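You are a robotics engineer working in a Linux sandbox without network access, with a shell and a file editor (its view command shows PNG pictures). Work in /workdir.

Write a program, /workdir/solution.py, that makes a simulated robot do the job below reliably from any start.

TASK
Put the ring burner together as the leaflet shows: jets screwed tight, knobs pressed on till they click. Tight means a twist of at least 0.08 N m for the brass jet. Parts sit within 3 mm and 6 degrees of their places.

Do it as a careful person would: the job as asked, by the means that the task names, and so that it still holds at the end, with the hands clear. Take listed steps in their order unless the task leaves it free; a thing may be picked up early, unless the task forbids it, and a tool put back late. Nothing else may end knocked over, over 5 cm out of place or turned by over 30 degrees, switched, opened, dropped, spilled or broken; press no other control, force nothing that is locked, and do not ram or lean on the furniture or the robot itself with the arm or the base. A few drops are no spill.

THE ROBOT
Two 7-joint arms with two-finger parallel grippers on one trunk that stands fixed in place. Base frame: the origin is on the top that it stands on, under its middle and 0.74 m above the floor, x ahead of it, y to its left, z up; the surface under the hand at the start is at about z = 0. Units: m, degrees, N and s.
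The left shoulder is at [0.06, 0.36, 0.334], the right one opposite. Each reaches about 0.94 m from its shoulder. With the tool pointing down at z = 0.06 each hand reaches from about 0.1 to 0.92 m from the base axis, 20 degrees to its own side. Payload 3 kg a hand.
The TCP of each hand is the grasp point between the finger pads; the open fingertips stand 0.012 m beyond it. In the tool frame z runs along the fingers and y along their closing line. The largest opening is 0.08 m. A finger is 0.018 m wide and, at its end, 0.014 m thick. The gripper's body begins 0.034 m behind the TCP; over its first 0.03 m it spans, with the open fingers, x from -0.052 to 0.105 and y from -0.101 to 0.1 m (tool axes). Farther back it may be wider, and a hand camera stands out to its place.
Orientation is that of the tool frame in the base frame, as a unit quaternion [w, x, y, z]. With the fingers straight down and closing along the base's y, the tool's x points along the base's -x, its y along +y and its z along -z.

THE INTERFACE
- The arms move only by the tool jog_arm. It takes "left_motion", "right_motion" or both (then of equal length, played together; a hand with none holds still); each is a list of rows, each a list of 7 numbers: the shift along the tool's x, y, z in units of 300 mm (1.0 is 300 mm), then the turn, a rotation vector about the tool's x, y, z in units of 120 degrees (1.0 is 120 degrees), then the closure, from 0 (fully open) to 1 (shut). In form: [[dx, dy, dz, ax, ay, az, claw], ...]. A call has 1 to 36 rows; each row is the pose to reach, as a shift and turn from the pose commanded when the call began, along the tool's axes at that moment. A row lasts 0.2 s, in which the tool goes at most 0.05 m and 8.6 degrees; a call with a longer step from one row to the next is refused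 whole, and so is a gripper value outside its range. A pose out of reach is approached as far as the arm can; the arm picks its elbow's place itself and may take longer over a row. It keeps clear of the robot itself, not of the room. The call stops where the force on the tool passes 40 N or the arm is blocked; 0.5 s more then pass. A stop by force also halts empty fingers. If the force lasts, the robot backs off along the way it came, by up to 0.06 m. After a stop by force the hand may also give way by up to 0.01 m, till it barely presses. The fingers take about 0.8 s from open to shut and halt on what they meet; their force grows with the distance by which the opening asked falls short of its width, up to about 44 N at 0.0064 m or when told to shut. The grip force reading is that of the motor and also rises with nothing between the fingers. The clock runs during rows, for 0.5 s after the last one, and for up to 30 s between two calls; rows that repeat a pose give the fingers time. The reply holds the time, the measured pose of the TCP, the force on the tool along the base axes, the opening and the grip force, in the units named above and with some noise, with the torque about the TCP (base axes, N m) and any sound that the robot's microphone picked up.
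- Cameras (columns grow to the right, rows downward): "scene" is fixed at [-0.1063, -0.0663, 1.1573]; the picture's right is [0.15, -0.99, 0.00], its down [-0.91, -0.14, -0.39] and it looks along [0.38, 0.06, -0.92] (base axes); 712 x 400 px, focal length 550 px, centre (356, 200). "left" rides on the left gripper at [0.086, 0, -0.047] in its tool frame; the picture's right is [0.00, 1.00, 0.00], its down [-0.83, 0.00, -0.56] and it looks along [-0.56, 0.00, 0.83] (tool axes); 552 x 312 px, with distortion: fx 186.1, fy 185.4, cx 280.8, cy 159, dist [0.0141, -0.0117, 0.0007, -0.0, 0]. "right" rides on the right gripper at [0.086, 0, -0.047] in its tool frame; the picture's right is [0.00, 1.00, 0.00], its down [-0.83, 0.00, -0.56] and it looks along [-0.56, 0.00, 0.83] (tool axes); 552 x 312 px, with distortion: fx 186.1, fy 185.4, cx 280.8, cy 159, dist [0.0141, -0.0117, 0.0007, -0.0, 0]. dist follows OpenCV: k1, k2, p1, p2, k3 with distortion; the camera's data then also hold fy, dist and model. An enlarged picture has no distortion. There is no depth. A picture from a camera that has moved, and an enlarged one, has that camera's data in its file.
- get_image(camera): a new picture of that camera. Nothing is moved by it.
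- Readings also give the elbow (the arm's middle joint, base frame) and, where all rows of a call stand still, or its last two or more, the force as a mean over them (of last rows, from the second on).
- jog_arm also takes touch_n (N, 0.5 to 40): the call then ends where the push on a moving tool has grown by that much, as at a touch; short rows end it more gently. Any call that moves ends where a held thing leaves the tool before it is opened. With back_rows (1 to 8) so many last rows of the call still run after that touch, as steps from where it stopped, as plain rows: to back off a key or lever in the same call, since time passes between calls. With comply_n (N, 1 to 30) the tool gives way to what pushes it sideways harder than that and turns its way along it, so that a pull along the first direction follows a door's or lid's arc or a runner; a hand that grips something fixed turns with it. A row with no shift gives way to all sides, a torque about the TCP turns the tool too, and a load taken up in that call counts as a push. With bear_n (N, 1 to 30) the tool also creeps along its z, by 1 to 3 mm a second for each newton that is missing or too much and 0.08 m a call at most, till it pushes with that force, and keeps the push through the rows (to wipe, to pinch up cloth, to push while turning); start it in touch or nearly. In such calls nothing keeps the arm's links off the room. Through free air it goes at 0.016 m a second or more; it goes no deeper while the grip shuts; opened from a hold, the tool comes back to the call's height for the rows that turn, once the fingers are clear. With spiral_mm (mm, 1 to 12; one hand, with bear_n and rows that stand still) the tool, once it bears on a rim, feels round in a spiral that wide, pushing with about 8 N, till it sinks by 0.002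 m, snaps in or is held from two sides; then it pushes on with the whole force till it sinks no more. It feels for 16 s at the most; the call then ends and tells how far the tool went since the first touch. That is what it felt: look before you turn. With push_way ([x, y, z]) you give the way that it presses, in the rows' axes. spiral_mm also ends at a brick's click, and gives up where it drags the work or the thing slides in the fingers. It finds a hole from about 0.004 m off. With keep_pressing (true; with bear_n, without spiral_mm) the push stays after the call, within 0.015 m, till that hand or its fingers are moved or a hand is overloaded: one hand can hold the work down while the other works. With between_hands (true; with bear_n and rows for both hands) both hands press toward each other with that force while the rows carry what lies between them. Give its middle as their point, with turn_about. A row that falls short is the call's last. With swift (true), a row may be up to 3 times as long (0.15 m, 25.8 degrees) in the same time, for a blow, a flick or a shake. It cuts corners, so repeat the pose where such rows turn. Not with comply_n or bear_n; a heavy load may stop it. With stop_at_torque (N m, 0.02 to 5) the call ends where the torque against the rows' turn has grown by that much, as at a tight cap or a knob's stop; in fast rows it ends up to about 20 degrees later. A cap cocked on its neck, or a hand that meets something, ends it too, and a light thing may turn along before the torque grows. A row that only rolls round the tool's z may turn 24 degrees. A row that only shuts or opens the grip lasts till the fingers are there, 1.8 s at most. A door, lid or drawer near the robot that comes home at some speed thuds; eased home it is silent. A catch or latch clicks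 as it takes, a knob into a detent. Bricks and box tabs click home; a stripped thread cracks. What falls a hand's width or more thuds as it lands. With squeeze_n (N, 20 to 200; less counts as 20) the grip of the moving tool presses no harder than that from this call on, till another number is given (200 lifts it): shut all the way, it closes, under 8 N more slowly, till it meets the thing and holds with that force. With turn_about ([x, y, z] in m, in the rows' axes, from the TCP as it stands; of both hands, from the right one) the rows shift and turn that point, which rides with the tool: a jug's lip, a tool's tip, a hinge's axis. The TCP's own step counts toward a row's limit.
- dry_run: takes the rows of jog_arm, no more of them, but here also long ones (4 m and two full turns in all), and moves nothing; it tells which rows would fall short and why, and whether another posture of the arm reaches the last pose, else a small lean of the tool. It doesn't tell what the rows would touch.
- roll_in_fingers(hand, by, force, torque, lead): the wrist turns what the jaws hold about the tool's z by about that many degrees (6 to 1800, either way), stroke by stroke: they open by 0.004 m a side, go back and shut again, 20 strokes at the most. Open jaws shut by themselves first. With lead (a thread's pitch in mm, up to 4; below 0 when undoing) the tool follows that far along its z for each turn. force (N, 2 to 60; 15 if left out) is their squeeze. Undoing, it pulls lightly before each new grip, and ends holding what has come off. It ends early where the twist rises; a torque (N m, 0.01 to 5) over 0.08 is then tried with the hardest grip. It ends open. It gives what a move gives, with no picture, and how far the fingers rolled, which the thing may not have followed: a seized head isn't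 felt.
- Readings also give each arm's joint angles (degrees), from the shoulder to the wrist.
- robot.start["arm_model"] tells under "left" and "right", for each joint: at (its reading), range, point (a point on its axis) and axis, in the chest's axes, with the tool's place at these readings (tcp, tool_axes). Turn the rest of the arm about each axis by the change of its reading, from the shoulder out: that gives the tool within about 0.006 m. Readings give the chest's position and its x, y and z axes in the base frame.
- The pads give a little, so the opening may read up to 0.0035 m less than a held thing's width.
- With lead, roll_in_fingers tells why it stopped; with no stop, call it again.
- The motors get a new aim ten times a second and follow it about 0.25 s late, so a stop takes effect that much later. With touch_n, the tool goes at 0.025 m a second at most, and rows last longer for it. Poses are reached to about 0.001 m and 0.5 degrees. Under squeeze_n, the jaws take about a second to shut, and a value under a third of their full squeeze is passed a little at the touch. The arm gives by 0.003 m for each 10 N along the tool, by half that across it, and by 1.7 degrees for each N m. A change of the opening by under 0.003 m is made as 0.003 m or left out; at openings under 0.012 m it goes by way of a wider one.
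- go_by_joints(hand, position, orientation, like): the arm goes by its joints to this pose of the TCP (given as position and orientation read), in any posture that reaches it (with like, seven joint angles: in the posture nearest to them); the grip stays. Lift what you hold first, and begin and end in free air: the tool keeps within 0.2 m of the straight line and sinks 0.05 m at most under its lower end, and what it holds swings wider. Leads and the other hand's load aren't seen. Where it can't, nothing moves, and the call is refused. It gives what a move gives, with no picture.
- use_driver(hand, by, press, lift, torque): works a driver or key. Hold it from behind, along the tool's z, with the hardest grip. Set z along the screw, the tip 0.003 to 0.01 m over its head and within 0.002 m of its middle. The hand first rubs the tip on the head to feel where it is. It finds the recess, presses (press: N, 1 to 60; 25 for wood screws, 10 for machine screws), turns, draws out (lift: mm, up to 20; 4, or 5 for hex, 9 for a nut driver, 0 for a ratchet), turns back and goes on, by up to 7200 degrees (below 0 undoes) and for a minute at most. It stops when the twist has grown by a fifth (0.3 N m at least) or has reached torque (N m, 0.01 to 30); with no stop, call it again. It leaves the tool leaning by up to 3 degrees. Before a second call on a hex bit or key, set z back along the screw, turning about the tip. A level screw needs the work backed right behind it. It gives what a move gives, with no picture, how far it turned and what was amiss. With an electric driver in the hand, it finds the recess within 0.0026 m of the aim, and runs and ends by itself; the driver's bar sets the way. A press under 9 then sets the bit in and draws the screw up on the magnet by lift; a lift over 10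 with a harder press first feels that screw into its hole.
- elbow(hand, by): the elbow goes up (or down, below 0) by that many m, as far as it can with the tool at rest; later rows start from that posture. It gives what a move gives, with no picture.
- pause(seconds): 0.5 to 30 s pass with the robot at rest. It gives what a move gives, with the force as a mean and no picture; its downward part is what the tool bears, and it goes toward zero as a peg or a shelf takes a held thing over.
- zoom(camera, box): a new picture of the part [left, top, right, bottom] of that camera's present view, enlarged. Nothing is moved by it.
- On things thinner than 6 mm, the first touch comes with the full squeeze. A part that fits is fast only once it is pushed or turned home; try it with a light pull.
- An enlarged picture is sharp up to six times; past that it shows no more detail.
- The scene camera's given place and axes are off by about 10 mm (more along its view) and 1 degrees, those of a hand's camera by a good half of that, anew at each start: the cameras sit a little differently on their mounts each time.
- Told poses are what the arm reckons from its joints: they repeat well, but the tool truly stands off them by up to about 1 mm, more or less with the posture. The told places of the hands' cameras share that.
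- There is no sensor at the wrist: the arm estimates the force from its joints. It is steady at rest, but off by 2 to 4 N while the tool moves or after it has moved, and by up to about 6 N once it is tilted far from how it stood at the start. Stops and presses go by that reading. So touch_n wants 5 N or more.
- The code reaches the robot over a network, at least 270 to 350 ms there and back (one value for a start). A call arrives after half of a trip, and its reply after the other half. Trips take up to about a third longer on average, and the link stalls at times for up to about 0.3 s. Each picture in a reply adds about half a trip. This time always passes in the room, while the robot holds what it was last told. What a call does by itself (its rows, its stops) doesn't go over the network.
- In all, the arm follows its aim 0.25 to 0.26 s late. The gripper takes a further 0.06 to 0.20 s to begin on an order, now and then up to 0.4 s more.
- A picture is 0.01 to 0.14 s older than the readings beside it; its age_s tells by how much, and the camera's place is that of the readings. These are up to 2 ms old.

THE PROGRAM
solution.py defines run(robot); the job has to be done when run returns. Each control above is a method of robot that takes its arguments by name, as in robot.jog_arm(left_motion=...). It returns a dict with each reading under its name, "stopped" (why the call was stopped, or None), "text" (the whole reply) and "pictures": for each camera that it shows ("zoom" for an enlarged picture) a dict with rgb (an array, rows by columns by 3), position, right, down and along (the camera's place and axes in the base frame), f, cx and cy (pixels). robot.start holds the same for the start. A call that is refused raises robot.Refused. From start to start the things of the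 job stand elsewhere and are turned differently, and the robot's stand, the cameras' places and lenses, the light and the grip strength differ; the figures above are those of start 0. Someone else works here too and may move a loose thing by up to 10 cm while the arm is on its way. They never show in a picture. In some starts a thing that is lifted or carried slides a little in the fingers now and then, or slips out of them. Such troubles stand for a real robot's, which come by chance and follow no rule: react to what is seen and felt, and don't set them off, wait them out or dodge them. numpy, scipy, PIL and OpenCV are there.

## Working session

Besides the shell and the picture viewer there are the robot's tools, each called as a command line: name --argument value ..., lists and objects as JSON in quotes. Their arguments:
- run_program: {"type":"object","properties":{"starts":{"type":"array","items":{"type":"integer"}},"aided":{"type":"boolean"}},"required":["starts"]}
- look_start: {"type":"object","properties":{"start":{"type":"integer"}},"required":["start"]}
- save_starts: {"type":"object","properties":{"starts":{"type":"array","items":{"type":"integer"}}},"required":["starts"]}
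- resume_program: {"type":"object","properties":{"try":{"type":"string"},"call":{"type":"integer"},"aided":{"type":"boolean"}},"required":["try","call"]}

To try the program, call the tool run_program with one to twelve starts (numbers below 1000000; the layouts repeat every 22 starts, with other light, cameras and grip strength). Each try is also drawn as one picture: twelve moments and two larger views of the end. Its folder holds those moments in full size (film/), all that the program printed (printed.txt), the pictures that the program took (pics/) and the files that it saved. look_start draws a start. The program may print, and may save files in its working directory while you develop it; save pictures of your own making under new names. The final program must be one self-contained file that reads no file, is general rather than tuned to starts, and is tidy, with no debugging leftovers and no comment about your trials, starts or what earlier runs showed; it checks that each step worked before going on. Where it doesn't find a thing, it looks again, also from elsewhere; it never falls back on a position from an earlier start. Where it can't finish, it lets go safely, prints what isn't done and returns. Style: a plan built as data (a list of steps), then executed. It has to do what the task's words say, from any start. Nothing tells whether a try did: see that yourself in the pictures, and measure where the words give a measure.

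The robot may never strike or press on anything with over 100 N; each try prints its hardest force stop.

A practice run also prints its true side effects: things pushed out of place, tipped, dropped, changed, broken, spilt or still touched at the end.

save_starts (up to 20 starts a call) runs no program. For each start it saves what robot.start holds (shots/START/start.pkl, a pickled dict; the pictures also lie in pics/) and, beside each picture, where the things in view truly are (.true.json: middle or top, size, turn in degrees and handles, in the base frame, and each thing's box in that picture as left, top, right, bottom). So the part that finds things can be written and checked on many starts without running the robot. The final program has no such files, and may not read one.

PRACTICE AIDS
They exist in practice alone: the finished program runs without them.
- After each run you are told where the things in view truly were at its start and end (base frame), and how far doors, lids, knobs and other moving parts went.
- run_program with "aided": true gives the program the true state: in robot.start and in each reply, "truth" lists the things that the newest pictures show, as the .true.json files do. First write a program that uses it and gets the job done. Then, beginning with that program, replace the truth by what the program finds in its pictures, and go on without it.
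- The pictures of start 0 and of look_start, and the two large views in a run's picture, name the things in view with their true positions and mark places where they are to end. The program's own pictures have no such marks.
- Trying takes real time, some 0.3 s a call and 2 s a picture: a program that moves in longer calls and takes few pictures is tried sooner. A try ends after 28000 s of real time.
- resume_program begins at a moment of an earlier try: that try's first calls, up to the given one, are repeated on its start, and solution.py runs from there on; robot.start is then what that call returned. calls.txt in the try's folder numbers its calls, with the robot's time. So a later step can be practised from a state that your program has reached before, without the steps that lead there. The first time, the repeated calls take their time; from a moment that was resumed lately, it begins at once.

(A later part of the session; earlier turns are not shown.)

```bash
cd /workdir; cat src/i_job.py
```

```text
# ---------------------------------------------------------------- doing the job

ATTEMPTS, SEARCHES = 16, 3
# A part within so many mm of a seat goes first, since a fitted one would be in the hand's way.
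CROWDING = 100
# A bulky part, once fitted, can keep the hand from parts within so many mm of its seat.
HEMMING = 260
# Camera points for each arm, round by round, from which the whole table is looked over.
SURVEYS = [([(0.31, y, 0.38) for y in (0.48, 0.24, 0.0)], [(0.31, y, 0.38) for y in (-0.64, -0.42, -0.2)]),
           ([(0.42, y, 0.36) for y in (0.56, 0.34, 0.12)], [(0.42, y, 0.36) for y in (-0.54, -0.32, -0.1)]),
           ([(0.24, y, 0.36) for y in (0.6, 0.1, -0.14)], [(0.24, y, 0.36) for y in (-0.6, -0.1, 0.14)])]
# Camera points in the frame's axes (mm) from which each camera is calibrated, and what they must take in.
CALIBRATION_EYES = [(-170, 0, 190), (-60, -130, 190), (-60, 130, 190), (60, 0, 210), (-60, 0, 230)]
CALIBRATION_SIGHTS = [(0, -85, 30), (0, 85, 30), (-155, -45, 40), (-155, 45, 40), (15, 0, 30)]


class Job:
    def __init__(self, robot, plan):
        self.room, self.plan = Room(robot), {step.name: step for step in plan}
        self.done = {}
        self.surveys = itertools.cycle(SURVEYS)
        self.latest = None

    def seat(self, step):
        return self.room.frame @ step.seat

    def planner(self, kind, *left_out, ahead=False):
        """A planner for the next step that needs a part of that kind; looking ahead, it heeds what is fitted till then."""
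        waiting = [step for step in self.plan.values() if step.name not in self.done]
        index = [step.kind for step in waiting].index(kind)
        coming = [(step.kind.shape, self.seat(step)) for step in waiting[:index] if ahead]
        return Planner(self.room, kind, self.seat(waiting[index]), self.room.bodies(*left_out) + coming)

    # ------------------------------------------------------------ looking

    def sweep(self, arm, eyes):
        views = []
        for eye in eyes:
            try:
                self.room.station(arm, np.array(eye), [(x, eye[1] + y, 0) for x in (0.09, 0.6) for y in (-0.2, 0.2)])
            except Setback as setback:
                print(f"A view is left out: {setback}.")
                continue
            views += [arm.look([(x + a, eye[1] + y + b, BOARD_TOP) for a in (-0.14, 0.14) for b in (-0.12, 0.12)], 0)
                      for x in (0.21, 0.47) for y in (-0.1, 0.1)]
        return views

    def calibrate_cameras(self):
        frames, sights = [], apply(self.room.frame, np.array(CALIBRATION_SIGHTS) * MM)
        for arm in self.room.arms[::-1]:
            views = []
            for eye in CALIBRATION_EYES:
                self.room.station(arm, apply(self.room.frame, np.array(eye) * MM), sights)
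                views.append(arm.look(sights, 0))
            frames.append(calibrate(arm, views, self.room.frame))
        self.room.board = self.room.frame = blend(*frames, [0.5])[0]

    def explain_known(self, views, *sought):
        """Takes all that is known out of the views, but for the sought things."""
        room = self.room
        for view in views:
            spared = np.any([view.covered(thing.kind.shape, thing.T) for thing in sought], axis=0)
            view.explain(LEAFLET, room.board @ ABOVE_ITS_FOOT, list(view.colours), spared)
            for shape, T in view.hand:
                view.explain(shape, T, list(view.colours))
            vivid = view.vivid()
            for shape, T in room.fixtures[1:]:
                view.explain(shape, T, ["grey", "black"], spared | vivid)
            view.explain(BOARD, room.board, (), vivid)
            view.explain(FRAME, room.frame, ["black"])
            view.explain(FITTINGS, room.frame, ["brass"])
        for thing in room.things:
            if thing.T is not None and thing not in sought:
                explain(views, thing.kind, thing.T)

    def follow_frame(self, views):
        """Finds a frame that has been shifted, with all that is fitted to it; tells whether it had been."""
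        room, views = self.room, showing(views, FRAME, self.room.frame)[:6]
        starts = [shifted(room.frame @ mm(R=turn(Z, yaw)), (*step, 0))
                  for yaw in range(-20, 21, 4) for step in 50 * MM * square(2) if np.hypot(*step) < 0.12]
        slid = sorted((slide(FRAME, T, views, 27 * MM) for T in starts if views), key=lambda pair: -pair[1])
        options = [(max(1.25 * agreement(FRAME, room.frame, views)[0], 0.15), room.frame)]
        for T in [room.frame] + [T for T, _ in slid[:4]]:
            T = fit(FRAME, T, views, certainty((5, 5, 0.01), (0.01, 0.01, 3)), reaches=(6, 4, 2.5, 1.5, 0.9, 0.5))[0]
            options.append((agreement(FRAME, T, views)[0], T))
        T = max(options, key=lambda option: option[0])[1]
        if close(T, room.frame, 2.5, 0.8):
            return False
        for thing in self.done.values():
            thing.T = T @ inverse(room.frame) @ thing.T
        room.frame = T
        return True

    def take_stock(self):
        """Looks over the table until the frame and all parts that aren't fitted yet are found."""
        room, views = self.room, []
        missing = Counter(step.kind for step in self.plan.values() if step.name not in self.done)
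        for survey in itertools.islice(self.surveys, len(SURVEYS)):
            fresh = [view for arm, eyes in zip(room.arms, survey) for view in self.sweep(arm, eyes)]
            if room.frame is None:
                room.board = room.frame = find_frame(fresh)
                if room.frame is None:
                    continue
                self.calibrate_cameras()
            elif not views:
                self.follow_frame(fresh)
            if not views:
                room.things = list(self.done.values())
            self.explain_known(fresh)
            sought = [(kind, kind.attitudes) for kind in KINDS.values()]
            sought += [(kind, kind.odd_attitudes) for kind in KINDS.values() if views]
            views += fresh
            for kind, rests in (pair for pair in sought if missing[pair[0]]):
                for T in search(kind, rests, missing[kind], views, apply(room.board, TABLE)[:, :2], room.bodies()):
                    room.things.append(Thing(kind, T))
                    missing[kind] -= 1
                    if self.racked(room.things[-1]) and not self.done:
                        room.holders.append(holder_under(T))
            if not any(missing.values()):
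                return

    @staticmethod
    def racked(thing):
        """Whether the part stands in a holder or a socket."""
        return thing.kind.shape is SUPPORT and thing.T[2, 2] > 0.95

    def find(self, arm, thing, border, reach):
        """Looks for a loose part within so many cells of where it was; tells whether it is there."""
        view = arm.look(apply(thing.T, thing.kind.shape.creases[0]), border * MM)
        shape, bodies = thing.kind.shape, self.room.bodies(thing)
        if self.racked(thing):
            T = fit(shape, thing.T, [view], certainty((1, 1, 0.5), (0.4, 0.4, 1)), bodies)[0]
            if agreement(shape, T, [view], bodies, thing.kind.colour)[0] > 0.3:
                thing.T, holder = T, holder_under(T)
                self.room.holders = [holder if close(old, holder, 15, 180) else old for old in self.room.holders]
                return True
        self.explain_known([view], thing)
        places = apply(thing.T, shape.middle)[:2] + CELL * square(reach)
        for thing.T in search(thing.kind, thing.kind.attitudes, 1, [view], places, bodies, thing.T):
            return True
        return False

    def spot(self, arm, thing):
        """Finds a loose part afresh: from where the hand is, else from higher up."""
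        if self.find(arm, thing, 12, 1) or self.find(arm, thing, 90, 5):
            return
        ground = thing.T[:3, 3] * (1, 1, 0)
        for aside in (-0.05, 0, 0.3), (0.05, 0.06, 0.28), (0.14, -0.05, 0.28):
            with suppress(Setback):
                self.room.station(arm, ground + aside, ground + np.c_[0.13 * square(1), np.zeros(9)])
                if self.find(arm, thing, 120, 6):
                    return
        thing.T = None
        raise Setback(f"the {thing.kind.name} is not where it was")

    def measure_held(self, arm):
        """Finds how the held part sits in the fingers; it counts as unmoved unless the picture says otherwise."""
        shape, expected, axes = arm.held.kind.shape, arm.T @ arm.held_at, arm.T[:3, :3]
        views = [arm.look(apply(expected, shape.creases[0]), 22 * MM)]
        T = fit(shape, expected, views, certainty((0.6, 0.6, 0.5), 1, axes), reaches=(2, 1.2, 0.7, 0.4))[0]
        share, usual, _ = agreement(shape, T, views)
        options = [(max(1.2 * share, 0.15), T)]
        for belief, slides, swings, prior, reaches in [
                (1.12, (4, 8, 12, 16, 20), (0,), certainty((0.6, 0.6, 2), 1), (3,)),
                (1.05, (0,), (-28, -20, -12, -6, 6, 12, 20, 28), certainty((1, 0.6, 1), (1, 3, 1), axes), (3,)),
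                (1.0, (0, 6), (0, -15, 15), certainty((3, 0.6, 3), (2, 6, 1), axes), (5, 3))]:
            for slid, swung in itertools.product(slides, swings):
                start = shifted(turned(expected, turn(axes[:, 1], swung), arm.T[:3, 3]), -slid * MM * Z)
                T = fit(shape, start, views, prior, reaches=(*reaches, 2, 1.2, 0.7, 0.4))[0]
                share, count, _ = agreement(shape, T, views)
                options.append((belief * share * (count / max(usual, 1)) ** 0.3, T))
        arm.held_at = inverse(arm.T) @ max(options, key=lambda option: option[0])[1]

    def make_sure_of_frame(self, arm):
        """Looks at the whole frame from higher up, and comes back unless it has been shifted."""
        here = arm.aim
        self.room.rise(arm)
        if self.follow_frame([arm.look(apply(self.room.frame, FRAME.creases[0][::20]), 60 * MM)]):
            raise Setback("the frame has been shifted")
        arm.glide(here, 15 * MM)

    def measure_seat(self, arm, step):
        """Finds the step's seat from close by, and how far its mates lie off their own seats."""
        room, seat = self.room, self.seat(step)
        views = [arm.look(apply(seat, step.kind.shape.creases[0]), border * MM) for border in (15, 90)]
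        load = [(arm.held.kind.shape, arm.T @ arm.held_at)] if arm.held else []
        for play in 1, 0.1:
            frame = fit(FRAME, room.frame, views, certainty((1, 1, play), 0.15 * play), room.bodies(FRAME) + load)[0]
            if abs((frame @ step.seat)[2, 3] - seat[2, 3]) < 2 * MM:
                break
        if agreement(FRAME, frame, views[1:], room.bodies(FRAME) + load)[0] < 0.3:
            self.make_sure_of_frame(arm)
        shifts = []
        for name in filter(self.done.get, step.mates):
            mate, due = self.done[name], frame @ self.plan[name].seat
            T = fit(mate.kind.shape, pose(due[:3, 3], mate.T[:3, :3]), views, certainty((1, 1, 0.3), 0.2),
                    room.bodies(mate) + load)[0]
            shifts.append(T[:3, 3] - due[:3, 3])
        return pose((frame @ step.seat)[:3, 3], seat[:3, :3]), np.mean(shifts or [np.zeros(3)], axis=0)

    # ------------------------------------------------------------ handling

    def loose(self, kind=None):
        return [thing for thing in self.room.things
                if kind in (None, thing.kind) and not thing.fitted and thing.T is not None]

    def taking(self, things):
        """The best move that takes one of the things on its way to a seat, and that thing."""
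        for way in Planner.direct, Planner.indirect:
            options = [(way(self.planner(thing.kind, thing), thing.T), thing) for thing in things]
            if any(move for move, _ in options):
                return min(options, key=lambda option: option[0].cost if option[0] else np.inf)
        return None, None

    def in_the_way(self, things):
        """A loose part that can be taken, and without which one of the things could."""
        for thing in things:
            others = sorted(self.loose(), key=lambda other: clearance(apply(thing.T, thing.kind.shape.skin()),
                                                                      [(other.kind.shape, other.T)]))
            for other in [other for other in others if other not in things][:3]:
                if self.planner(thing.kind, thing, other).can_take(thing.T) and self.taking([other])[0]:
                    return other
        return None

    def endangered(self, step):
        """A loose part around the step's seat that can be taken now, but would be hemmed in when its turn comes."""
        for thing in self.loose():
            if thing.kind is not step.kind and not self.racked(thing) and self.off_seat(step, thing.T)[0] < HEMMING:
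                if not self.planner(thing.kind, thing, ahead=True).can_take(thing.T) and self.taking([thing])[0]:
                    return thing
        return None

    def choose(self, step):
        """The part to take next for the step, and the move that takes it."""
        if any(thing.T is None for thing in self.room.things) or not self.loose(step.kind):
            self.take_stock()
        things = self.loose(step.kind)
        if not things:
            raise Loss(f"no {step.kind.name} was found")
        if step.kind.bulky and len(self.room.shunned) < ATTEMPTS / 2 and (other := self.endangered(step)):
            return self.taking([other])
        things = [thing for thing in things if self.off_seat(step, thing.T)[0] < 25] or things
        crowding = [thing for thing in things if self.off_seat(step, thing.T)[0] < CROWDING]
        move, thing = self.taking(crowding)
        if move is None:
            move, thing = self.taking([thing for thing in things if thing not in crowding])
        if move is None and (other := self.in_the_way(things)):
            move, thing = self.taking([other])
        if move is None:
            things[0].T = None
            self.room.shunned.clear()
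            raise Cramp(f"the fingers can't get at a {step.kind.name}")
        return move, thing

    def off_seat(self, step, T):
        """How many mm a part at T is beside its seat and over it."""
        way = (T[:3, 3] - self.seat(step)[:3, 3]) / MM
        return np.hypot(*way[:2]), way[2]

    def approach(self, move):
        self.latest = move
        if not close(move.arm.T, move.hover, 15, 12):
            self.room.travel(move.arm, move.q, None if move.arm.held else move.gap)

    def followed(self, move, thing, before):
        """The move taken along with a part that is seen close to where it was thought to be, or None."""
        middle = apply(before, thing.kind.shape.middle)
        R = swing(before[:3, 2], thing.T[:3, 2]) if thing.kind.turns == ALL_ROUND else thing.T[:3, :3] @ before[:3, :3].T
        final = shifted(turned(move.final, R, middle), apply(thing.T, thing.kind.shape.middle) - middle)
        margins = eased(PICK_SEEN, self.room.daring)
        clear = np.isfinite(hand_costs(final[None], move.gap, self.room.bodies(thing), margins=margins)[0])
        return nudged(move, final) if clear and self.room.allows(final) else None

    def pick(self, step):
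        """Closes a hand on the handiest part for the step, and gives its arm."""
        move, thing = self.choose(step)
        for _ in range(6):
            before = thing.T
            self.approach(move)
            self.spot(move.arm, thing)
            if followed := self.followed(move, thing, before):
                self.approach(followed)
                self.grasp(followed, thing)
                return move.arm
            move = self.taking([thing])[0]
            if move is None:
                raise Cramp(f"the fingers can't get at that {thing.kind.name}")
        raise Setback(f"the {thing.kind.name} is not seen the same way twice")

    def grasp(self, move, thing):
        arm = move.arm
        if abs(arm.gap - move.gap) > 2 * MM:
            arm.set_gap(move.gap)
        arm.glide(move.hover)
        if not arm.can_reach(move.final):
            raise Shortfall(f"the {arm.name} arm can't reach the {thing.kind.name}")
        arrived = arm.creep(move.final) or arm.creep(move.final) or close(arm.T, move.final, 3 + self.room.daring, 4)
        if arrived:
            arm.shut(move.width)
        excess = np.clip(move.gap - move.width - 7 * MM, 2.5 * MM, 8 * MM)
        if not arrived or not move.width - 5 * MM < arm.gap < move.width + excess:
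            arm.set_gap(move.gap)
            arm.glide(move.hover, 10 * MM)
            raise Setback(f"the fingers did not get round the {thing.kind.name}")
        miss = apply(inverse(move.final), arm.T[:3, 3]) * (1, 0, 1)
        arm.held, arm.held_at, arm.held_width = thing, shifted(move.held_at, -miss), move.width
        thing.T = None

    def lift(self, arm):
        arm.glide(shifted(arm.aim, 35 * MM * Z), 10 * MM)
        self.room.rise(arm)

    def let_go(self, arm, gap):
        """Opens the fingers and draws the hand back."""
        thing, arm.held = arm.held, None
        thing.T = arm.T @ arm.held_at
        arm.set_gap(gap)
        clear = shifted(arm.T, -22 * MM * arm.T[:3, 2])
        arm.jog(between(arm.aim, clear, 6 * MM))
        with suppress(Shortfall):
            arm.glide(shifted(clear, max(40, thing.kind.entry - thing.kind.stop + 10) * MM * Z), 15 * MM)

    def set_down(self, arm, anyhow=True):
        """Puts the held part on a free spot, upright if it can, and looks how it has come to rest."""
        thing, skin = arm.held, arm.held.kind.shape.skin()
        self.measure_held(arm)
        move, aim = self.planner(thing.kind, ahead=True).parking(arm, anyhow)
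        if move is None:
            raise Setback(f"there is no place to set the {thing.kind.name} down")
        self.approach(move)
        floor = apply(move.final @ move.held_at, skin)[:, 2].min()
        self.measure_held(arm)
        final = shifted(move.final, (floor - apply(move.final @ arm.held_at, skin)[:, 2].min()) * Z)
        if arm.creep(shifted(final, 3 * MM * Z)):
            arm.creep(shifted(final, -0.3 * MM * Z), MM)
        self.let_go(arm, move.gap)
        thing.T = come_to_rest(thing.kind, thing.T, aim)
        self.spot(arm, thing)

    def seating(self, arm):
        return self.planner(arm.held.kind).seating(arm, arm.q, arm.held_at, arm.held_width, SEAT_HELD)

    def bring(self, arm, step):
        """Carries the held part to just over its seat; gives the move that seats it, or None where none does."""
        move = self.seating(arm)
        for _ in range(4):
            if move is None:
                return None
            self.approach(move)
            self.measure_held(arm)
            move = nudged(move, move.final @ move.held_at @ inverse(arm.held_at))
            if move and np.isfinite(seating_costs(step.kind, move.final[None], move.gap, self.room.bodies(), SEAT_SEEN)[0]):
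                seat, astray = self.measure_seat(arm, step)
                correction = (seat - self.seat(step))[:3, 3]
                move = move._replace(final=shifted(move.final, correction))
                arm.close_in(shifted(move.hover, correction + astray / 2), 30 * MM)
                if not arm.can_reach(move.final):
                    raise Shortfall(f"the {arm.name} arm can't reach the seat of the {step.name}")
                above = shifted(move.final, astray / 2 + (step.kind.entry + 3) * MM * Z)
                arm.close_in(above, 8 * MM)
                arm.trim(above)
                return move
            move = self.seating(arm)
        raise Setback(f"the {step.kind.name} does not keep still in the fingers")

    # ------------------------------------------------------------ fastening

    @staticmethod
    def short_of(arm, move):
        return (arm.T[2, 3] - move.final[2, 3]) / MM

    def lower(self, arm, step, move, depth):
        """Lowers the held part until it rests at most so many mm over its seat, feeling for the way in if need be."""
        for options in {}, {}, {"spiral_mm": 3}, {"spiral_mm": 5}:
            arm.bear(10, 1 if options else 1.2 + max(self.short_of(arm, move), 0) / 12, **options)
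            if self.short_of(arm, move) <= depth:
                return
        raise Setback(f"the {step.name} stays {self.short_of(arm, move):.0f} mm over its seat")

    def set_in(self, arm, step, move):
        """Lowers the part; one that rests on others is slid to the middle, lest their play add up."""
        self.lower(arm, step, move, step.kind.stop + 2)
        if step.mates:
            arm.trim(pose((*move.final[:2, 3], arm.T[2, 3]), arm.T[:3, :3]))
        self.let_go(arm, move.gap)

    def slip_over(self, arm, step, move):
        end = shifted(move.final, step.kind.stop * MM * Z)
        arm.creep(shifted(move.final, (step.kind.entry - 12) * MM * Z), 2 * MM)
        if self.short_of(arm, move) > step.kind.entry - 10 or not arm.creep(end):
            self.lower(arm, step, move, step.kind.stop + 8)
        self.let_go(arm, move.gap)

    def screw(self, arm, step, move):
        self.lower(arm, step, move, 6.8)
        thing, tight = arm.held, False
        thing.T, arm.held = self.room.frame @ step.seat, None
        for _ in range(3):
            if not tight:
                reply = arm.call("roll_in_fingers", hand=arm.name, by=1800, force=15, torque=0.12, lead=1.0)
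                tight = "rose to the torque" in reply["text"]
        arm.held = thing
        self.let_go(arm, max(arm.gap, move.gap))
        if not tight:
            raise Setback(f"the {step.name} did not come tight")

    def press(self, arm, step, move):
        """Presses harder and harder until the part clicks, yielding to what pushes the hand sideways."""
        thing, yielded = arm.held, np.zeros(3)
        self.lower(arm, step, move, 7.5)
        for force in 20, 30, 30:
            if not thing.clicked:
                aside = SIDEWAYS_GIVE * arm.force * (1, 1, 0)
                arm.bear(force, 2, aside)
                yielded += aside
        if not thing.clicked:
            arm.jog(between(arm.aim, shifted(arm.aim, -5 * MM * Z), 0.5 * MM))
        arm.bear(6, 2, -yielded)
        self.let_go(arm, move.gap)
        if not thing.clicked:
            raise Setback(f"the {step.name} did not click")

    def sits(self, step, thing, seat, views):
        """Whether the views show the part on its seat; it counts as seated unless it clearly looks otherwise."""
        shape, bodies = step.kind.shape, self.room.bodies(thing)
        seated = pose(seat[:3, 3], swing(thing.T[:3, 2], seat[:3, 2]) @ thing.T[:3, :3])
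        T = fit(shape, seated, views, certainty((0.5, 0.5, 0.2), (0.5, 0.5, 2)), bodies)[0]
        options = [(1.3 * agreement(shape, T, views, bodies)[0], T)]
        for height in np.arange(0, step.kind.entry + 4, 5):
            T = fit(shape, shifted(seated, height * MM * Z), views, certainty((0.7, 0.7, 3), 3), bodies)[0]
            options.append((agreement(shape, T, views, bodies)[0], T))
        share, thing.T = max(options, key=lambda option: option[0])
        miss = (thing.T[:3, 3] - seat[:3, 3]) / MM
        return share > 0.28 and np.hypot(*miss[:2]) < 4.5 and miss[2] < 2.8 and angle(thing.T[:3, 2], Z) < 5

    def check(self, arm, step, thing):
        """Looks whether the part sits on its seat, in doubt also from elsewhere."""
        seat, views = self.measure_seat(arm, step)[0], []
        points = apply(seat, step.kind.shape.creases[0])
        for aside in None, (-0.13, 0, 0.17), (0, -0.13 * np.sign(seat[1, 3]), 0.17):
            if aside:
                self.room.station(arm, seat[:3, 3] + aside, points[::20])
            views.append(arm.look(points, 15 * MM))
            if self.sits(step, thing, seat, views[-2:]):
                thing.fitted, self.done[step.name] = True, thing
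                return
        raise Setback(f"the {step.name} does not sit right")

    # ------------------------------------------------------------ one step

    def holding(self):
        return next((arm for arm in self.room.arms if arm.held), None)

    def begun(self, arm, step):
        """The move that goes on with a part which was taken where it already sits in its mates, or None."""
        T = arm.T @ arm.held_at
        beside, over = self.off_seat(step, T)
        if arm.held.kind is step.kind and beside < 5 and over < step.kind.entry and angle(T[:3, 2], Z) < 5:
            return self.latest._replace(final=shifted(arm.T, -over * MM * Z))
        return None

    def fit_part(self, step):
        for _ in range(6):
            arm, move = self.holding(), None
            if arm is None:
                arm = self.pick(step)
                if not (move := self.begun(arm, step)):
                    self.lift(arm)
            thing = arm.held
            if thing.kind is step.kind and (move := move or self.bring(arm, step)):
                step.fasten(self, arm, step, move)
                return self.check(arm, step, thing)
            self.set_down(arm)
        raise Setback(f"the {step.kind.name} can't be got into a grip that seats it")

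    def shun(self, setback):
        """Makes the latest move less welcome, and tight grips more so where no other is left."""
        if isinstance(setback, Cramp):
            self.room.daring = min(self.room.daring + 1.5, 3)
        if self.latest:
            self.room.shunned.append((self.latest, FELL_SHORT if isinstance(setback, Shortfall) else WENT_WRONG))
        self.latest = None

    def lay_off(self, arm):
        """Lowers whatever is between the fingers until it touches, and lets it go."""
        arm.held = None
        arm.creep(shifted(arm.T, -arm.T[2, 3] * Z), 10 * MM)
        arm.set_gap(arm.gap + 12 * MM)
        arm.creep(shifted(arm.T, 80 * MM * Z))

    def free_fingers(self):
        """Lays off a part that has slipped and that the fingers have caught again in some unknown way."""
        for arm in self.room.arms:
            if arm.closure == 1 and not arm.held:
                arm.set_gap(0)
                if arm.gap > 3 * MM:
                    self.lay_off(arm)

    def carry_out(self, step):
        self.room.shunned, self.room.daring, losses = [], 0, 0
        for attempt in range(ATTEMPTS):
            try:
                self.free_fingers()
                if arm := self.holding():
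                    self.room.rise(arm)
                    if attempt % 3 == 2:
                        self.set_down(arm, anyhow=False)
                    else:
                        self.measure_held(arm)
                self.fit_part(step)
                return print(f"The {step.name} is in place.")
            except Setback as setback:
                print(f"The {step.name} needs another go: {setback}.")
                self.shun(setback)
                if (losses := losses + isinstance(setback, Loss)) == SEARCHES:
                    break
        raise Setback(f"the {step.name} could not be fitted")

    def withdraw(self):
        """Puts down whatever is still held and takes the hands up."""
        for put_down in self.set_down, self.set_down, self.set_down, self.lay_off:
            try:
                self.free_fingers()
                for arm in self.room.arms:
                    if arm.held:
                        self.room.rise(arm)
                        put_down(arm)
                    self.room.rise(arm)
                return
            except Setback as setback:
                print(f"Withdrawing needs another go: {setback}.")
                self.shun(setback)
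```

```bash
cd /workdir; cat src/g_search.py src/d_vision.py
```

```text
# ---------------------------------------------------------------- finding things

CELL = 20 * MM
# A way of resting: the orientation, how many degrees the tilt may be off it, how much to believe in it,
# and whether it takes something to lean on.
Attitude = namedtuple("Attitude", "R play belief leaning", defaults=(False,))
Guess = namedtuple("Guess", "score T attitude")
LEVEL, OVERTURNED = Attitude(np.eye(3), 0.3, 1.0), Attitude(turn(Y, 180), 3, 0.75)


def attitudes(R, step, *traits):
    return [Attitude(turn(Z, yaw) @ R, *traits) for yaw in range(0, 360, step)]


def round_attitudes(lying):
    """Those of a small round part whose axis has that tilt when it lies on its side."""
    return (LEVEL, OVERTURNED, *attitudes(turn(Y, 20), 45, 8, 0.92, True),
            *attitudes(turn(Y, 44), 45, 8, 0.88, True), *attitudes(turn(Y, lying), 15, 4, 1.0))


def propped(tilts, step, play):
    """Odd attitudes, which a dropped part may take on or in another one."""
    return tuple(attitude for tilt in tilts for attitude in attitudes(turn(Y, tilt), step, play, 0.8, True))


RING_ATTITUDES = (LEVEL, OVERTURNED, *attitudes(turn(Y, 6), 90, 4, 0.9, True))
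# A pan support stands, lies on a face, or rests on its back, on its top or on both its ends.
SUPPORT_ATTITUDES = (*attitudes(np.eye(3), 12, 0.4, 1), *attitudes(turn(X, 90), 12, 4, 0.8),
                     *attitudes(turn(X, -90), 12, 4, 0.8), *attitudes(turn(Y, 90), 12, 2, 0.7),
                     *attitudes(turn(Y, 180), 12, 2, 0.55), *attitudes(turn(Y, -63.3), 12, 2, 0.7))
ODD_SUPPORT_ATTITUDES = tuple(attitude for side in (90, -90) for axis in (X, Y, -X, -Y) for tilt in (15, 32)
                              for attitude in attitudes(turn(axis, tilt) @ turn(X, side), 18, 8, 0.6, True))


def find_frame(views):
    """Roughly where the frame stands, from the pattern of its brass studs and stems."""
    marks = []
    for view in views:
        _, _, stats, middles = cv2.connectedComponentsWithStats(view.colours["brass"].astype(np.uint8))
        for area, point in zip(stats[1:, cv2.CC_STAT_AREA], view.cast(middles[1:], 40 * MM)):
            if 150 < area / (MM * view.scale(point)) ** 2 < 900:
                marks.append(point * (1, 1, 0))
    pattern, guesses = np.c_[STUDS + STEMS, np.zeros(5)] * MM, []
    for a, b in itertools.permutations(marks, 2):
        if abs(np.linalg.norm(b - a) - np.linalg.norm(pattern[2] - pattern[1])) < 12 * MM:
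            T = pose((a + b) / 2, np.c_[np.cross(unit(b - a), Z), unit(b - a), Z])
            guesses.append((cKDTree(marks).query(apply(T, pattern))[0].max(), shifted(T, BOARD_TOP * Z)))
    miss, T = min(guesses, key=lambda guess: guess[0], default=(np.inf, None))
    return T if miss < 14 * MM else None


def floors(places, bodies):
    """The points above these places of the table on which something could rest."""
    columns = np.insert(places, 2, 0, axis=1)[:, None] + np.arange(-1, 150, 2)[:, None] * MM * Z
    solid = (clearance(columns[..., None, :], bodies) < 0) | (columns[..., 2] < 0)
    top = solid[:, :-8] & ~np.any([solid[:, k:k - 8 or None] for k in range(1, 9)], axis=0)
    return columns[:, :-8][top] + MM * Z


def resting(shape, R, point):
    """The pose with that orientation in which the shape rests above the point."""
    return pose(point - (*R[:2] @ shape.middle, (shape.creases[0] @ R[2]).min()), R)


def holder_under(T):
    """The pose of the holder in which a pan support stands at T."""
    return resting(HOLDER, swing(T[:3, 2], Z) @ T[:3, :3], np.r_[T[:2, 3], BOARD_TOP])


def guesses(kind, rests, views, spots):
    """Scored first guesses at the poses of things of that kind that rest near the spots."""
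    shape, hints = kind.shape, [view.hints(kind.colour) for view in views]
    probes = shape.skin()[::len(shape.skin()) // 40]
    for attitude in rests:
        rest = resting(shape, attitude.R, np.zeros(3))
        shown, hinted = np.zeros((2, len(spots), len(views)), bool)
        for index, (view, away) in enumerate(zip(views, hints)):
            near = view.holds(spots, -shape.radius * view.scale(view.cast(view.centre, 0)))
            points = spots[near, None] + apply(rest, probes)
            inside = view.holds(points)
            columns, rows = np.moveaxis(np.clip(view.project(points), 0, view.size - 1).astype(int), -1, 0)
            close = away[rows, columns] < 0.7 * CELL * view.focus / np.linalg.norm(points - view.eye, axis=-1)
            shown[near, index] = inside.mean(1) > 0.4
            hinted[near, index] = shown[near, index] & ((close & inside).sum(1) > 0.8 * inside.sum(1))
        for index in np.flatnonzero(hinted.sum(1) > 0.3 * shown.sum(1)):
            T, score = slide(shape, shifted(rest, spots[index]), itertools.compress(views, hinted[index]), 0.55 * CELL)
            yield Guess(score * attitude.belief, T, attitude)


def showing(views, shape, T):
    return [view for view in views if view.holds(apply(T, shape.creases[0][::20])).mean() > 0.3]


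def headroom(shape, T, bodies):
    """How far a pose floats above what could carry it; below zero where it sinks in."""
    skin = apply(T, shape.skin())
    return np.minimum(clearance(skin, bodies), skin[..., 2].min(-1))


def steadiness(shape, T, bodies, leaning):
    """How believable a rest is: the middle has to be over the points that carry it, and a leaning thing propped up."""
    skin = apply(T, shape.skin())
    gaps = np.minimum(clearance(skin[:, None], bodies), skin[:, 2])
    feet = skin[gaps < gaps.min() + 1.5 * MM + 0.04 * shape.radius] - apply(T, shape.middle)
    overhang = -(feet @ circle(1, 0, 0.2)[0].T).max(0).min()
    return 0.65 if leaning and np.ptp(feet[:, 2]) < 5 * MM else np.interp(overhang, (MM, 5 * MM), (1, 0.65))


def settle(kind, guess, views, bodies):
    """Fits a guess to the views, resting on something; gives the fitted guess and the share of its edges seen."""
    shape, play, views = kind.shape, guess.attitude.play, showing(views, kind.shape, guess.T)
    T = fit(shape, guess.T, views, certainty((8, 8, 0.5 + 0.3 * play), (play, play, 10)), bodies)[0]
    if play > 1:
        T = fit(shape, shifted(T, -headroom(shape, T, bodies) * Z), views, certainty((8, 8, 0.5), (play, play, 10)),
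                bodies, reaches=(1.6, 0.9, 0.5))[0]
    share, count, cover = agreement(shape, T, views, bodies, kind.colour)
    share *= abs(headroom(shape, T, bodies)) < 4 * MM
    belief = guess.attitude.belief * steadiness(shape, T, bodies, guess.attitude.leaning)
    return Guess(share * np.sqrt(count) * belief, T, guess.attitude), share * min(1.0, cover / 0.6)


def unlike(kind, A, B):
    degrees = angle(A[:3, 2], B[:3, 2]) if len(kind.turns) > 1 else apart(A, B)[1]
    return degrees > 17 or abs(A[2, 3] - B[2, 3]) > 6 * MM


def turned_right(kind, T, views, bodies):
    """Settles a round thing's turn about its axis: by its holes, or else with its y axis level."""
    shape, axis = kind.shape, T[:3, 2] * (-1 if kind.reversible and T[2, 2] < 0 else 1)
    if shape.bores and views:
        views = showing(views, shape, T)
        T = max((T @ mm(R=turn(Z, degrees)) for degrees in range(0, 180, 2)), key=lambda U: slide(shape, U, views, 0)[1])
        return fit(shape, T, views, certainty((2, 2, 0.5), (0.5, 0.5, 3)), bodies)[0]
    if len(kind.turns) <= 2:
        return T
    heading = np.degrees(np.arctan2(axis[1], axis[0])) if np.hypot(*axis[:2]) > 0.02 else 0
    R = swing(turn(Z, heading) @ turn(Y, angle(axis, Z)) @ Z, axis) @ turn(Z, heading) @ turn(Y, angle(axis, Z))
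    return pose(apply(T, shape.middle * Z) - R @ (shape.middle * Z), R)


def explain(views, kind, T):
    for view in views:
        if view.holds(apply(T, kind.shape.creases[0])).any():
            view.explain(kind.shape, T, {"grey": ["black"], "black": []}.get(kind.colour, [kind.colour]))


def search(kind, rests, count, views, places, bodies, expected=None):
    """The poses of up to so many things of that kind in such rests near the places; the views lose sight of them."""
    shape, bodies, found, misses = kind.shape, list(bodies), [], 0
    spots = np.vstack([floors(places + step, bodies) - (*step, 0) for step in CELL * square(1)[[1, 3, 4, 5, 7]]])
    ranked = sorted(guesses(kind, rests, views, np.unique(spots.round(4), axis=0)), key=lambda guess: -guess.score)
    ranked = [guess for guess in ranked if guess.score > 0]
    if expected is not None:
        nearest = min(kind.attitudes + kind.odd_attitudes, key=lambda attitude: angle(attitude.R[:, 2], expected[:3, 2]))
        ranked.append(Guess(0, expected, nearest._replace(belief=1.1 * nearest.belief)))
    while ranked and len(found) < count and misses < 6:
        middles = np.array([apply(guess.T, shape.middle) for guess in ranked])
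        near = np.linalg.norm(middles - middles[0], axis=1) < min(shape.radius, 25 * MM)
        rivals = []
        for guess in itertools.compress(ranked, near):
            if guess.T is expected or (len(rivals) < 7 and guess.score > 0.6 * ranked[0].score
                                       and all(unlike(kind, guess.T, rival.T) for rival in rivals)):
                rivals.append(guess)
        ranked = list(itertools.compress(ranked, ~near))
        best, share = max((settle(kind, rival, views, bodies) for rival in rivals), key=lambda pair: pair[0].score)
        if share < (0.3 if kind.colour == "grey" else 0.18):
            misses += 1
            continue
        found.append(turned_right(kind, best.T, views, bodies))
        bodies.append((shape, found[-1]))
        explain(views, kind, found[-1])
        ranked = [guess for guess in ranked if clearance(apply(guess.T, shape.skin()[::7]), bodies[-1:]) > 0]
    return found
# ---------------------------------------------------------------- pictures

HUES = {"red": (-20, 9), "copper": (9, 30), "brass": (30, 60)}
MARGIN = 32
GRID = 1.5 * MM


def square(count):
    """All whole steps in a plane up to that many each way."""
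    return np.indices((2 * count + 1,) * 2).reshape(2, -1).T - count


def blurred(image, sigma):
    return cv2.GaussianBlur(image, (0, 0), sigma)


class View:
    """A picture of a hand camera, reduced to its edges and its colours."""

    def __init__(self, picture, arm):
        axes = Rotation.from_matrix(np.c_[picture["right"], picture["down"], picture["along"]]).as_matrix()
        self.told, self.arm, self.gap = pose(picture["position"], axes), arm, arm.gap
        self.tool = self.told @ inverse(CAMERA)
        self.focus, self.centre = picture["f"], np.array([picture["cx"], picture["cy"]]) - 0.5
        self.size = np.array(picture["rgb"].shape[1::-1])
        self.hand = [(FINGER, self.tool @ T) for T in finger_places(arm.gap)] + [(PALM, self.tool)]
        self.balls = arm.links.balls(arm.q)[UPPER_BALLS]
        image = blurred(picture["rgb"].astype(np.float32), 1.0)
        self.find_edges(2.2 * image - 1.2 * image.mean(2, keepdims=True))
        self.find_colours(image)
        self.fields = {}

    def find_edges(self, image):
        across, down = (cv2.Sobel(image, -1, dx, 1 - dx, scale=1 / 8) for dx in (1, 0))
        xx, xy, yy = ((a * b).mean(2) for a, b in ((across, across), (across, down), (down, down)))
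        slope = np.sqrt((xx + yy + np.hypot(xx - yy, 2 * xy)) / 2)
        heading = np.arctan2(blurred(2 * xy, 1.0), blurred(xx - yy, 1.0)) / 2
        rows, columns = np.indices(slope.shape, np.float32)
        before, after, far_before, far_after = (
            cv2.remap(slope, columns + step * np.cos(heading), rows + step * np.sin(heading), cv2.INTER_LINEAR,
                      borderMode=cv2.BORDER_REPLICATE) for step in (-1, 1, -3, 3))
        light = np.sqrt(image.mean(2) + 10)
        sharpness = (slope - np.minimum(far_before, far_after)) / light
        grain = np.median(slope / light) + 0.01
        weight = np.clip((sharpness / grain - 1.5) / 4, 0, 1)
        ridge = (slope > before) & (slope >= after) & (weight > 0)
        ridge[:3] = ridge[-3:] = ridge[:, :3] = ridge[:, -3:] = False
        self.headings, self.weights = heading[ridge], weight[ridge]
        offset = (before - after)[ridge] / (2 * (before + after - 2 * slope)[ridge])
        self.edgels = np.c_[columns[ridge] + offset * np.cos(self.headings), rows[ridge] + offset * np.sin(self.headings)]

    def find_colours(self, image):
        hue, saturation, value = cv2.split(cv2.cvtColor(image, cv2.COLOR_RGB2HSV))
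        hue = (hue + 180) % 360 - 180
        vivid = (saturation > 0.42) & (saturation * value > 14)
        self.colours = {name: vivid & (hue >= low) & (hue < high) for name, (low, high) in HUES.items()}
        self.colours["grey"] = ~vivid
        width = int(np.clip(34 * MM * self.scale(self.cast(self.centre, 40 * MM)), 51, 251))
        around = cv2.morphologyEx(value, cv2.MORPH_CLOSE, np.ones((width, width), np.uint8))
        self.colours["black"] = ~vivid & (value < 0.5 * around)

    @property
    def camera(self):
        return self.told @ self.arm.mount

    @property
    def eye(self):
        return self.camera[:3, 3]

    def project(self, points):
        seen = apply(inverse(self.camera), points)
        return self.centre + self.focus * seen[..., :2] / np.maximum(seen[..., 2:], 5 * MM)

    def cast(self, pixels, height):
        """The points at that height which the pixels show."""
        rays = np.insert((pixels - self.centre) / self.focus, 2, 1, axis=-1) @ self.camera[:3, :3].T
        return self.eye + rays * (height - self.eye[2]) / np.minimum(rays[..., 2:], -0.05)

    def scale(self, point):
        """Pixels for each metre at the point."""
        return self.focus / np.linalg.norm(point - self.eye)

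    def holds(self, points, border=4):
        pixels = self.project(points)
        return np.all((pixels >= border) & (pixels < self.size - border), axis=-1)

    def sees(self, points, bodies):
        """Which points are in the picture and not behind the bodies or the robot."""
        seen = self.holds(points)
        way, far = unit(points - self.eye), np.linalg.norm(points - self.eye, axis=1)
        along = np.clip(way @ (self.balls - self.eye).T, 0, far[:, None])
        misses = np.linalg.norm(self.eye + along[..., None] * way[:, None] - self.balls, axis=2)
        seen &= (misses > BALL_RADIUS[UPPER_BALLS]).all(1)
        for shape, T in self.hand + list(bodies):
            back = inverse(T)
            seen[seen] = ~shape.hides(apply(back, points[seen]), apply(back, self.eye))
        return seen

    def outline(self, shape, T, bodies):
        """Points and tangents, in the shape's frame, of those of its edges that this picture can show."""
        thin = max(1, int(2.5 / (shape.step * self.scale(apply(T, shape.middle)))))
        points, tangents = shape.edges(apply(inverse(T), self.eye), thin)
        seen = self.sees(apply(T, points), bodies)
        return points[seen], tangents[seen]

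    def draw(self, T, points, tangents):
        """Pixels, normals' headings and foreshortening of a shape's edge points."""
        points, tangents = apply(T, points), tangents @ T[:3, :3].T
        pixels = self.project(points)
        way = self.project(points + 0.1 * MM * tangents) - pixels
        along = np.sum(tangents * unit(points - self.eye), axis=1)
        return pixels, np.arctan2(-way[:, 0], way[:, 1]), np.sqrt(np.maximum(1 - along ** 2, 0))

    def field(self, cell):
        """The edges on a grid of that many pixels, as complex numbers with their doubled heading."""
        if cell not in self.fields:
            grid = np.zeros((*self.size[::-1], 2), np.float32)
            columns, rows = np.round(self.edgels).astype(int).T
            grid[rows, columns] = self.weights[:, None] * np.c_[np.cos(2 * self.headings), np.sin(2 * self.headings)]
            sigma = 0.3 + 0.6 * cell
            grid = (2.7 * sigma * blurred(grid, sigma))[::cell, ::cell] @ np.array([1, 1j], np.complex64)
            self.fields[cell] = np.pad(grid / np.maximum(1, np.abs(grid)), 2 * MARGIN)
        return self.fields[cell]

    def answers(self, pixels, headings, lengths, cell, shifts):
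        """For each shift on the grid, how many of the edge points the picture bears out."""
        field = self.field(cell)
        at = np.clip(np.round(pixels / cell).astype(int) + 2 * MARGIN, MARGIN, np.array(field.shape[::-1]) - MARGIN - 1)
        strides = np.array([1, field.shape[1]])
        found = field.ravel()[at @ strides + (shifts @ strides)[:, None]]
        return (found @ (lengths * np.exp(-2j * headings)).astype(np.complex64)).real

    def matches(self, shape, T, outline, reach):
        """Pairs the picture's edges with a shape's: the outline's index, the error in pixels, the weight, the slope."""
        pixels, headings, _ = self.draw(T, *outline)
        points, scale = apply(T, outline[0]), self.scale(apply(T, shape.middle))
        reach, spacing = max(reach * scale, 1.3), max(shape.step * scale, 2.5)
        near = np.all((self.edgels > pixels.min(0) - reach) & (self.edgels < pixels.max(0) + reach), axis=1)
        edgels, found = self.edgels[near], self.headings[near]
        lever = 1.2 * np.hypot(reach, spacing)
        tree = cKDTree(np.c_[pixels, lever * np.cos(2 * headings), lever * np.sin(2 * headings)])
        index = tree.query(np.c_[edgels, lever * np.cos(2 * found), lever * np.sin(2 * found)], 4)[1]
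        normals = np.c_[np.cos(headings), np.sin(headings)]
        offsets = edgels[:, None] - pixels[index]
        errors = np.sum(offsets * normals[index], axis=2)
        aside = np.maximum(np.sum(offsets ** 2, axis=2) - errors ** 2, 0) / spacing ** 2
        misfit = (errors / reach) ** 2 + aside ** 2 + (2 * np.sin(found[:, None] - headings[index])) ** 2
        best = np.arange(len(index)), misfit.argmin(1)
        weights = self.weights[near] * np.maximum(1 - misfit[best], 0) ** 2 / (2 + 20 * (0.1 * MM * scale) ** 2)
        slopes = np.stack([np.sum((self.project(points + 1e-5 * way) - pixels) * normals, axis=1) / 1e-5
                           for way in np.eye(3)], -1)
        return index[best], errors[best], weights, slopes[index[best]]

    def covered(self, shape, T):
        """The pixels on or close to the shape."""
        pixels = np.indices(self.size[::-1] // 4)[::-1].reshape(2, -1).T * 4 + 1.5
        hit = shape.hides(apply(inverse(T), self.cast(pixels, -20 * MM)), apply(inverse(T), self.eye))
        hit = cv2.dilate(hit.reshape(self.size[::-1] // 4).astype(np.uint8), np.ones((3, 3)))
        return cv2.resize(hit, tuple(map(int, self.size)), interpolation=cv2.INTER_NEAREST) > 0

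    def vivid(self):
        """The pixels in or next to a patch of a vivid colour."""
        patches = cv2.morphologyEx(np.any([self.colours[name] for name in HUES], axis=0).astype(np.uint8),
                                   cv2.MORPH_OPEN, np.ones((5, 5)))
        return cv2.dilate(patches, np.ones((7, 7))) > 0

    def explain(self, shape, T, colours=(), spared=False):
        """Takes out what a known body accounts for: its edges, and all that has its colours within its outline."""
        pixels, headings, _ = self.draw(T, *shape.edges(apply(inverse(T), self.eye)))
        reach = max(2.0, 0.8 * shape.step * self.scale(apply(T, shape.middle)))
        known = cKDTree(np.c_[pixels, reach * np.cos(2 * headings), reach * np.sin(2 * headings)])
        keep = known.query(np.c_[self.edgels, reach * np.cos(2 * self.headings), reach * np.sin(2 * self.headings)],
                           distance_upper_bound=reach)[0] > reach
        spared, at = np.broadcast_to(spared, self.size[::-1]), tuple(np.round(self.edgels).astype(int).T[::-1])
        covered = self.covered(shape, T) & ~spared if colours else None
        for name in colours:
            keep &= (cv2.dilate(self.colours[name].astype(np.uint8), np.ones((3, 3))) & covered)[at] == 0
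            self.colours[name] = self.colours[name] & ~covered
        keep |= spared[at]
        self.edgels, self.headings, self.weights = self.edgels[keep], self.headings[keep], self.weights[keep]
        self.fields = {}

    def hints(self, colour):
        """For each pixel, how many pixels away something of that colour is."""
        mask = self.colours[colour].astype(np.uint8)
        if colour == "grey":
            edges = np.zeros(mask.shape, np.float32)
            edges[tuple(np.round(self.edgels).astype(int).T[::-1])] = self.weights ** 2
            scale = MM * self.scale(self.cast(self.centre, 0))
            mask &= blurred(edges, 6 * scale) * scale > 0.04
        return cv2.distanceTransform(1 - cv2.morphologyEx(mask, cv2.MORPH_OPEN, np.ones((4, 4))), cv2.DIST_L2, 3)


def slide(shape, T, views, reach):
    """The level shift of a pose within reach that the views bear out best, and its score."""
    middle, count = apply(T, shape.middle), 0
    shifts = np.insert(square(int(reach / GRID) + 1) * GRID, 2, 0, axis=1)
    scores = np.zeros(len(shifts))
    for view in views:
        cell = max(1, int(round(GRID * view.scale(middle))))
        pixels, headings, lengths = view.draw(T, *shape.sketch(apply(inverse(T), view.eye)))
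        steps = np.clip(np.round((view.project(middle + shifts) - view.project(middle)) / cell), -MARGIN, MARGIN)
        scores += view.answers(pixels, headings, lengths, cell, steps.astype(int))
        count += lengths.sum()
    return shifted(T, shifts[scores.argmax()]), scores.max() / np.sqrt(count)


def certainty(shift, degrees, axes=np.eye(3)):
    """The information matrix of a pose known to so many mm and degrees along and about the axes."""
    spread = np.r_[np.broadcast_to(shift, 3) * MM, np.radians(np.broadcast_to(degrees, 3))]
    frame = np.kron(np.eye(2), axes)
    return frame @ np.diag(spread ** -2.0) @ frame.T


def offset(shape, T, origin):
    """The step, as shift of the middle and turn, from the pose origin to T."""
    return np.r_[apply(T, shape.middle) - apply(origin, shape.middle), spin_vector(T[:3, :3] @ origin[:3, :3].T)]


def fit(shape, T, views, prior, bodies=(), expected=None, reaches=(3, 1.6, 0.9, 0.5)):
    """Draws a pose onto the views' edges while the prior holds it to the expected one; also gives its information."""
    expected, drawn_at = T if expected is None else expected, None
    for reach in reaches:
        for _ in range(6):
            if drawn_at is None or apart(T, drawn_at)[0] > 3 * MM or apart(T, drawn_at)[1] > 4:
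                outlines, drawn_at = [(view, view.outline(shape, T, bodies)) for view in views], T
            H, g = prior.copy(), -prior @ offset(shape, T, expected)
            for view, outline in outlines:
                if len(outline[0]) > 12:
                    index, errors, weights, slopes = view.matches(shape, T, outline, reach * MM)
                    J = np.c_[slopes, np.cross((outline[0][index] - shape.middle) @ T[:3, :3].T, slopes)]
                    H, g = H + J.T @ (J * weights[:, None]), g + J.T @ (weights * errors)
            step = 1.3 * np.linalg.solve(H, g)
            T = shifted(turned(T, spin(step[3:]), apply(T, shape.middle)), step[:3])
            if np.linalg.norm(step[:3]) + shape.radius * np.linalg.norm(step[3:]) < 0.08 * reach * MM:
                break
    return T, H


def agreement(shape, T, views, bodies=(), colour=None):
    """The share of a shape's edge points that the views bear out, their number, and how often it is taken in."""
    hits = total = cover = 0.0
    for view in views:
        points, tangents = shape.edges(apply(inverse(T), view.eye), thin=2)
        seen = view.sees(apply(T, points), bodies)
        if seen.sum() > 5:
            cell = max(1, int(round(0.45 * MM * view.scale(apply(T, shape.middle)))))
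            pixels, headings, lengths = view.draw(T, points[seen], tangents[seen])
            borne_out = view.answers(pixels, headings, lengths, cell, square(1)).max()
            hits += borne_out * (tint(shape, T, view, bodies, colour) if colour else 1)
            total += lengths.sum()
            cover += seen.mean()
    return hits / max(total, 1), total, cover


def tint(shape, T, view, bodies, colour):
    """The share of the shape's visible surface that has the colour."""
    points = shape.skin()[::max(1, len(shape.skin()) // 150)]
    points = apply(T, points[~shape.hides(points, apply(inverse(T), view.eye))])
    columns, rows = np.round(view.project(points[view.sees(points, bodies)])).astype(int).T
    return min(1.0, view.colours[colour][rows, columns].mean() / 0.65) if len(rows) else 1.0


def calibrate(arm, views, frame_at):
    """Sets the arm's camera mount from several views of the frame, and gives the frame's pose."""

    def unpack(x):
        return pose(x[:3], spin(x[3:6])), pose((*x[6:8], BOARD_TOP), spin(x[8] * Z))

    def residuals(x, sightings):
        mount, frame = unpack(x)
        return np.concatenate([W @ offset(FRAME, told @ mount @ T, frame) for told, T, W in sightings]
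                              + [x[:3] / (8 * MM), x[3:6] / 0.015])

    for reach, depths in (30, range(-24, 25, 4)), (6, (0,)), (2, (0,)):
        sightings = []
        for view in views:
            T = max((slide(FRAME, shifted(frame_at, depth * MM * Z), [view], reach * MM) for depth in depths),
                    key=lambda found: found[1])[0]
            T, H = fit(FRAME, T, [view], certainty(10, (1, 1, 3)), reaches=(6, 4, 2.5, 1.5, 0.9, 0.5))
            if agreement(FRAME, T, [view])[0] > 0.3:
                spread = np.linalg.inv(H) + np.linalg.inv(certainty(0.4, 0.06))
                sightings.append((view.told, inverse(view.camera) @ T, np.linalg.cholesky(np.linalg.inv(spread)).T))
        if len(sightings) < 3:
            raise Setback(f"the {arm.name} camera did not make out the frame")
        start = np.r_[np.zeros(6), frame_at[:2, 3], spin_vector(frame_at[:3, :3])[2]]
        arm.mount, frame_at = unpack(least_squares(residuals, start, args=(sightings,), x_scale=MM,
                                                   loss="soft_l1", f_scale=2).x)
    return frame_at
```

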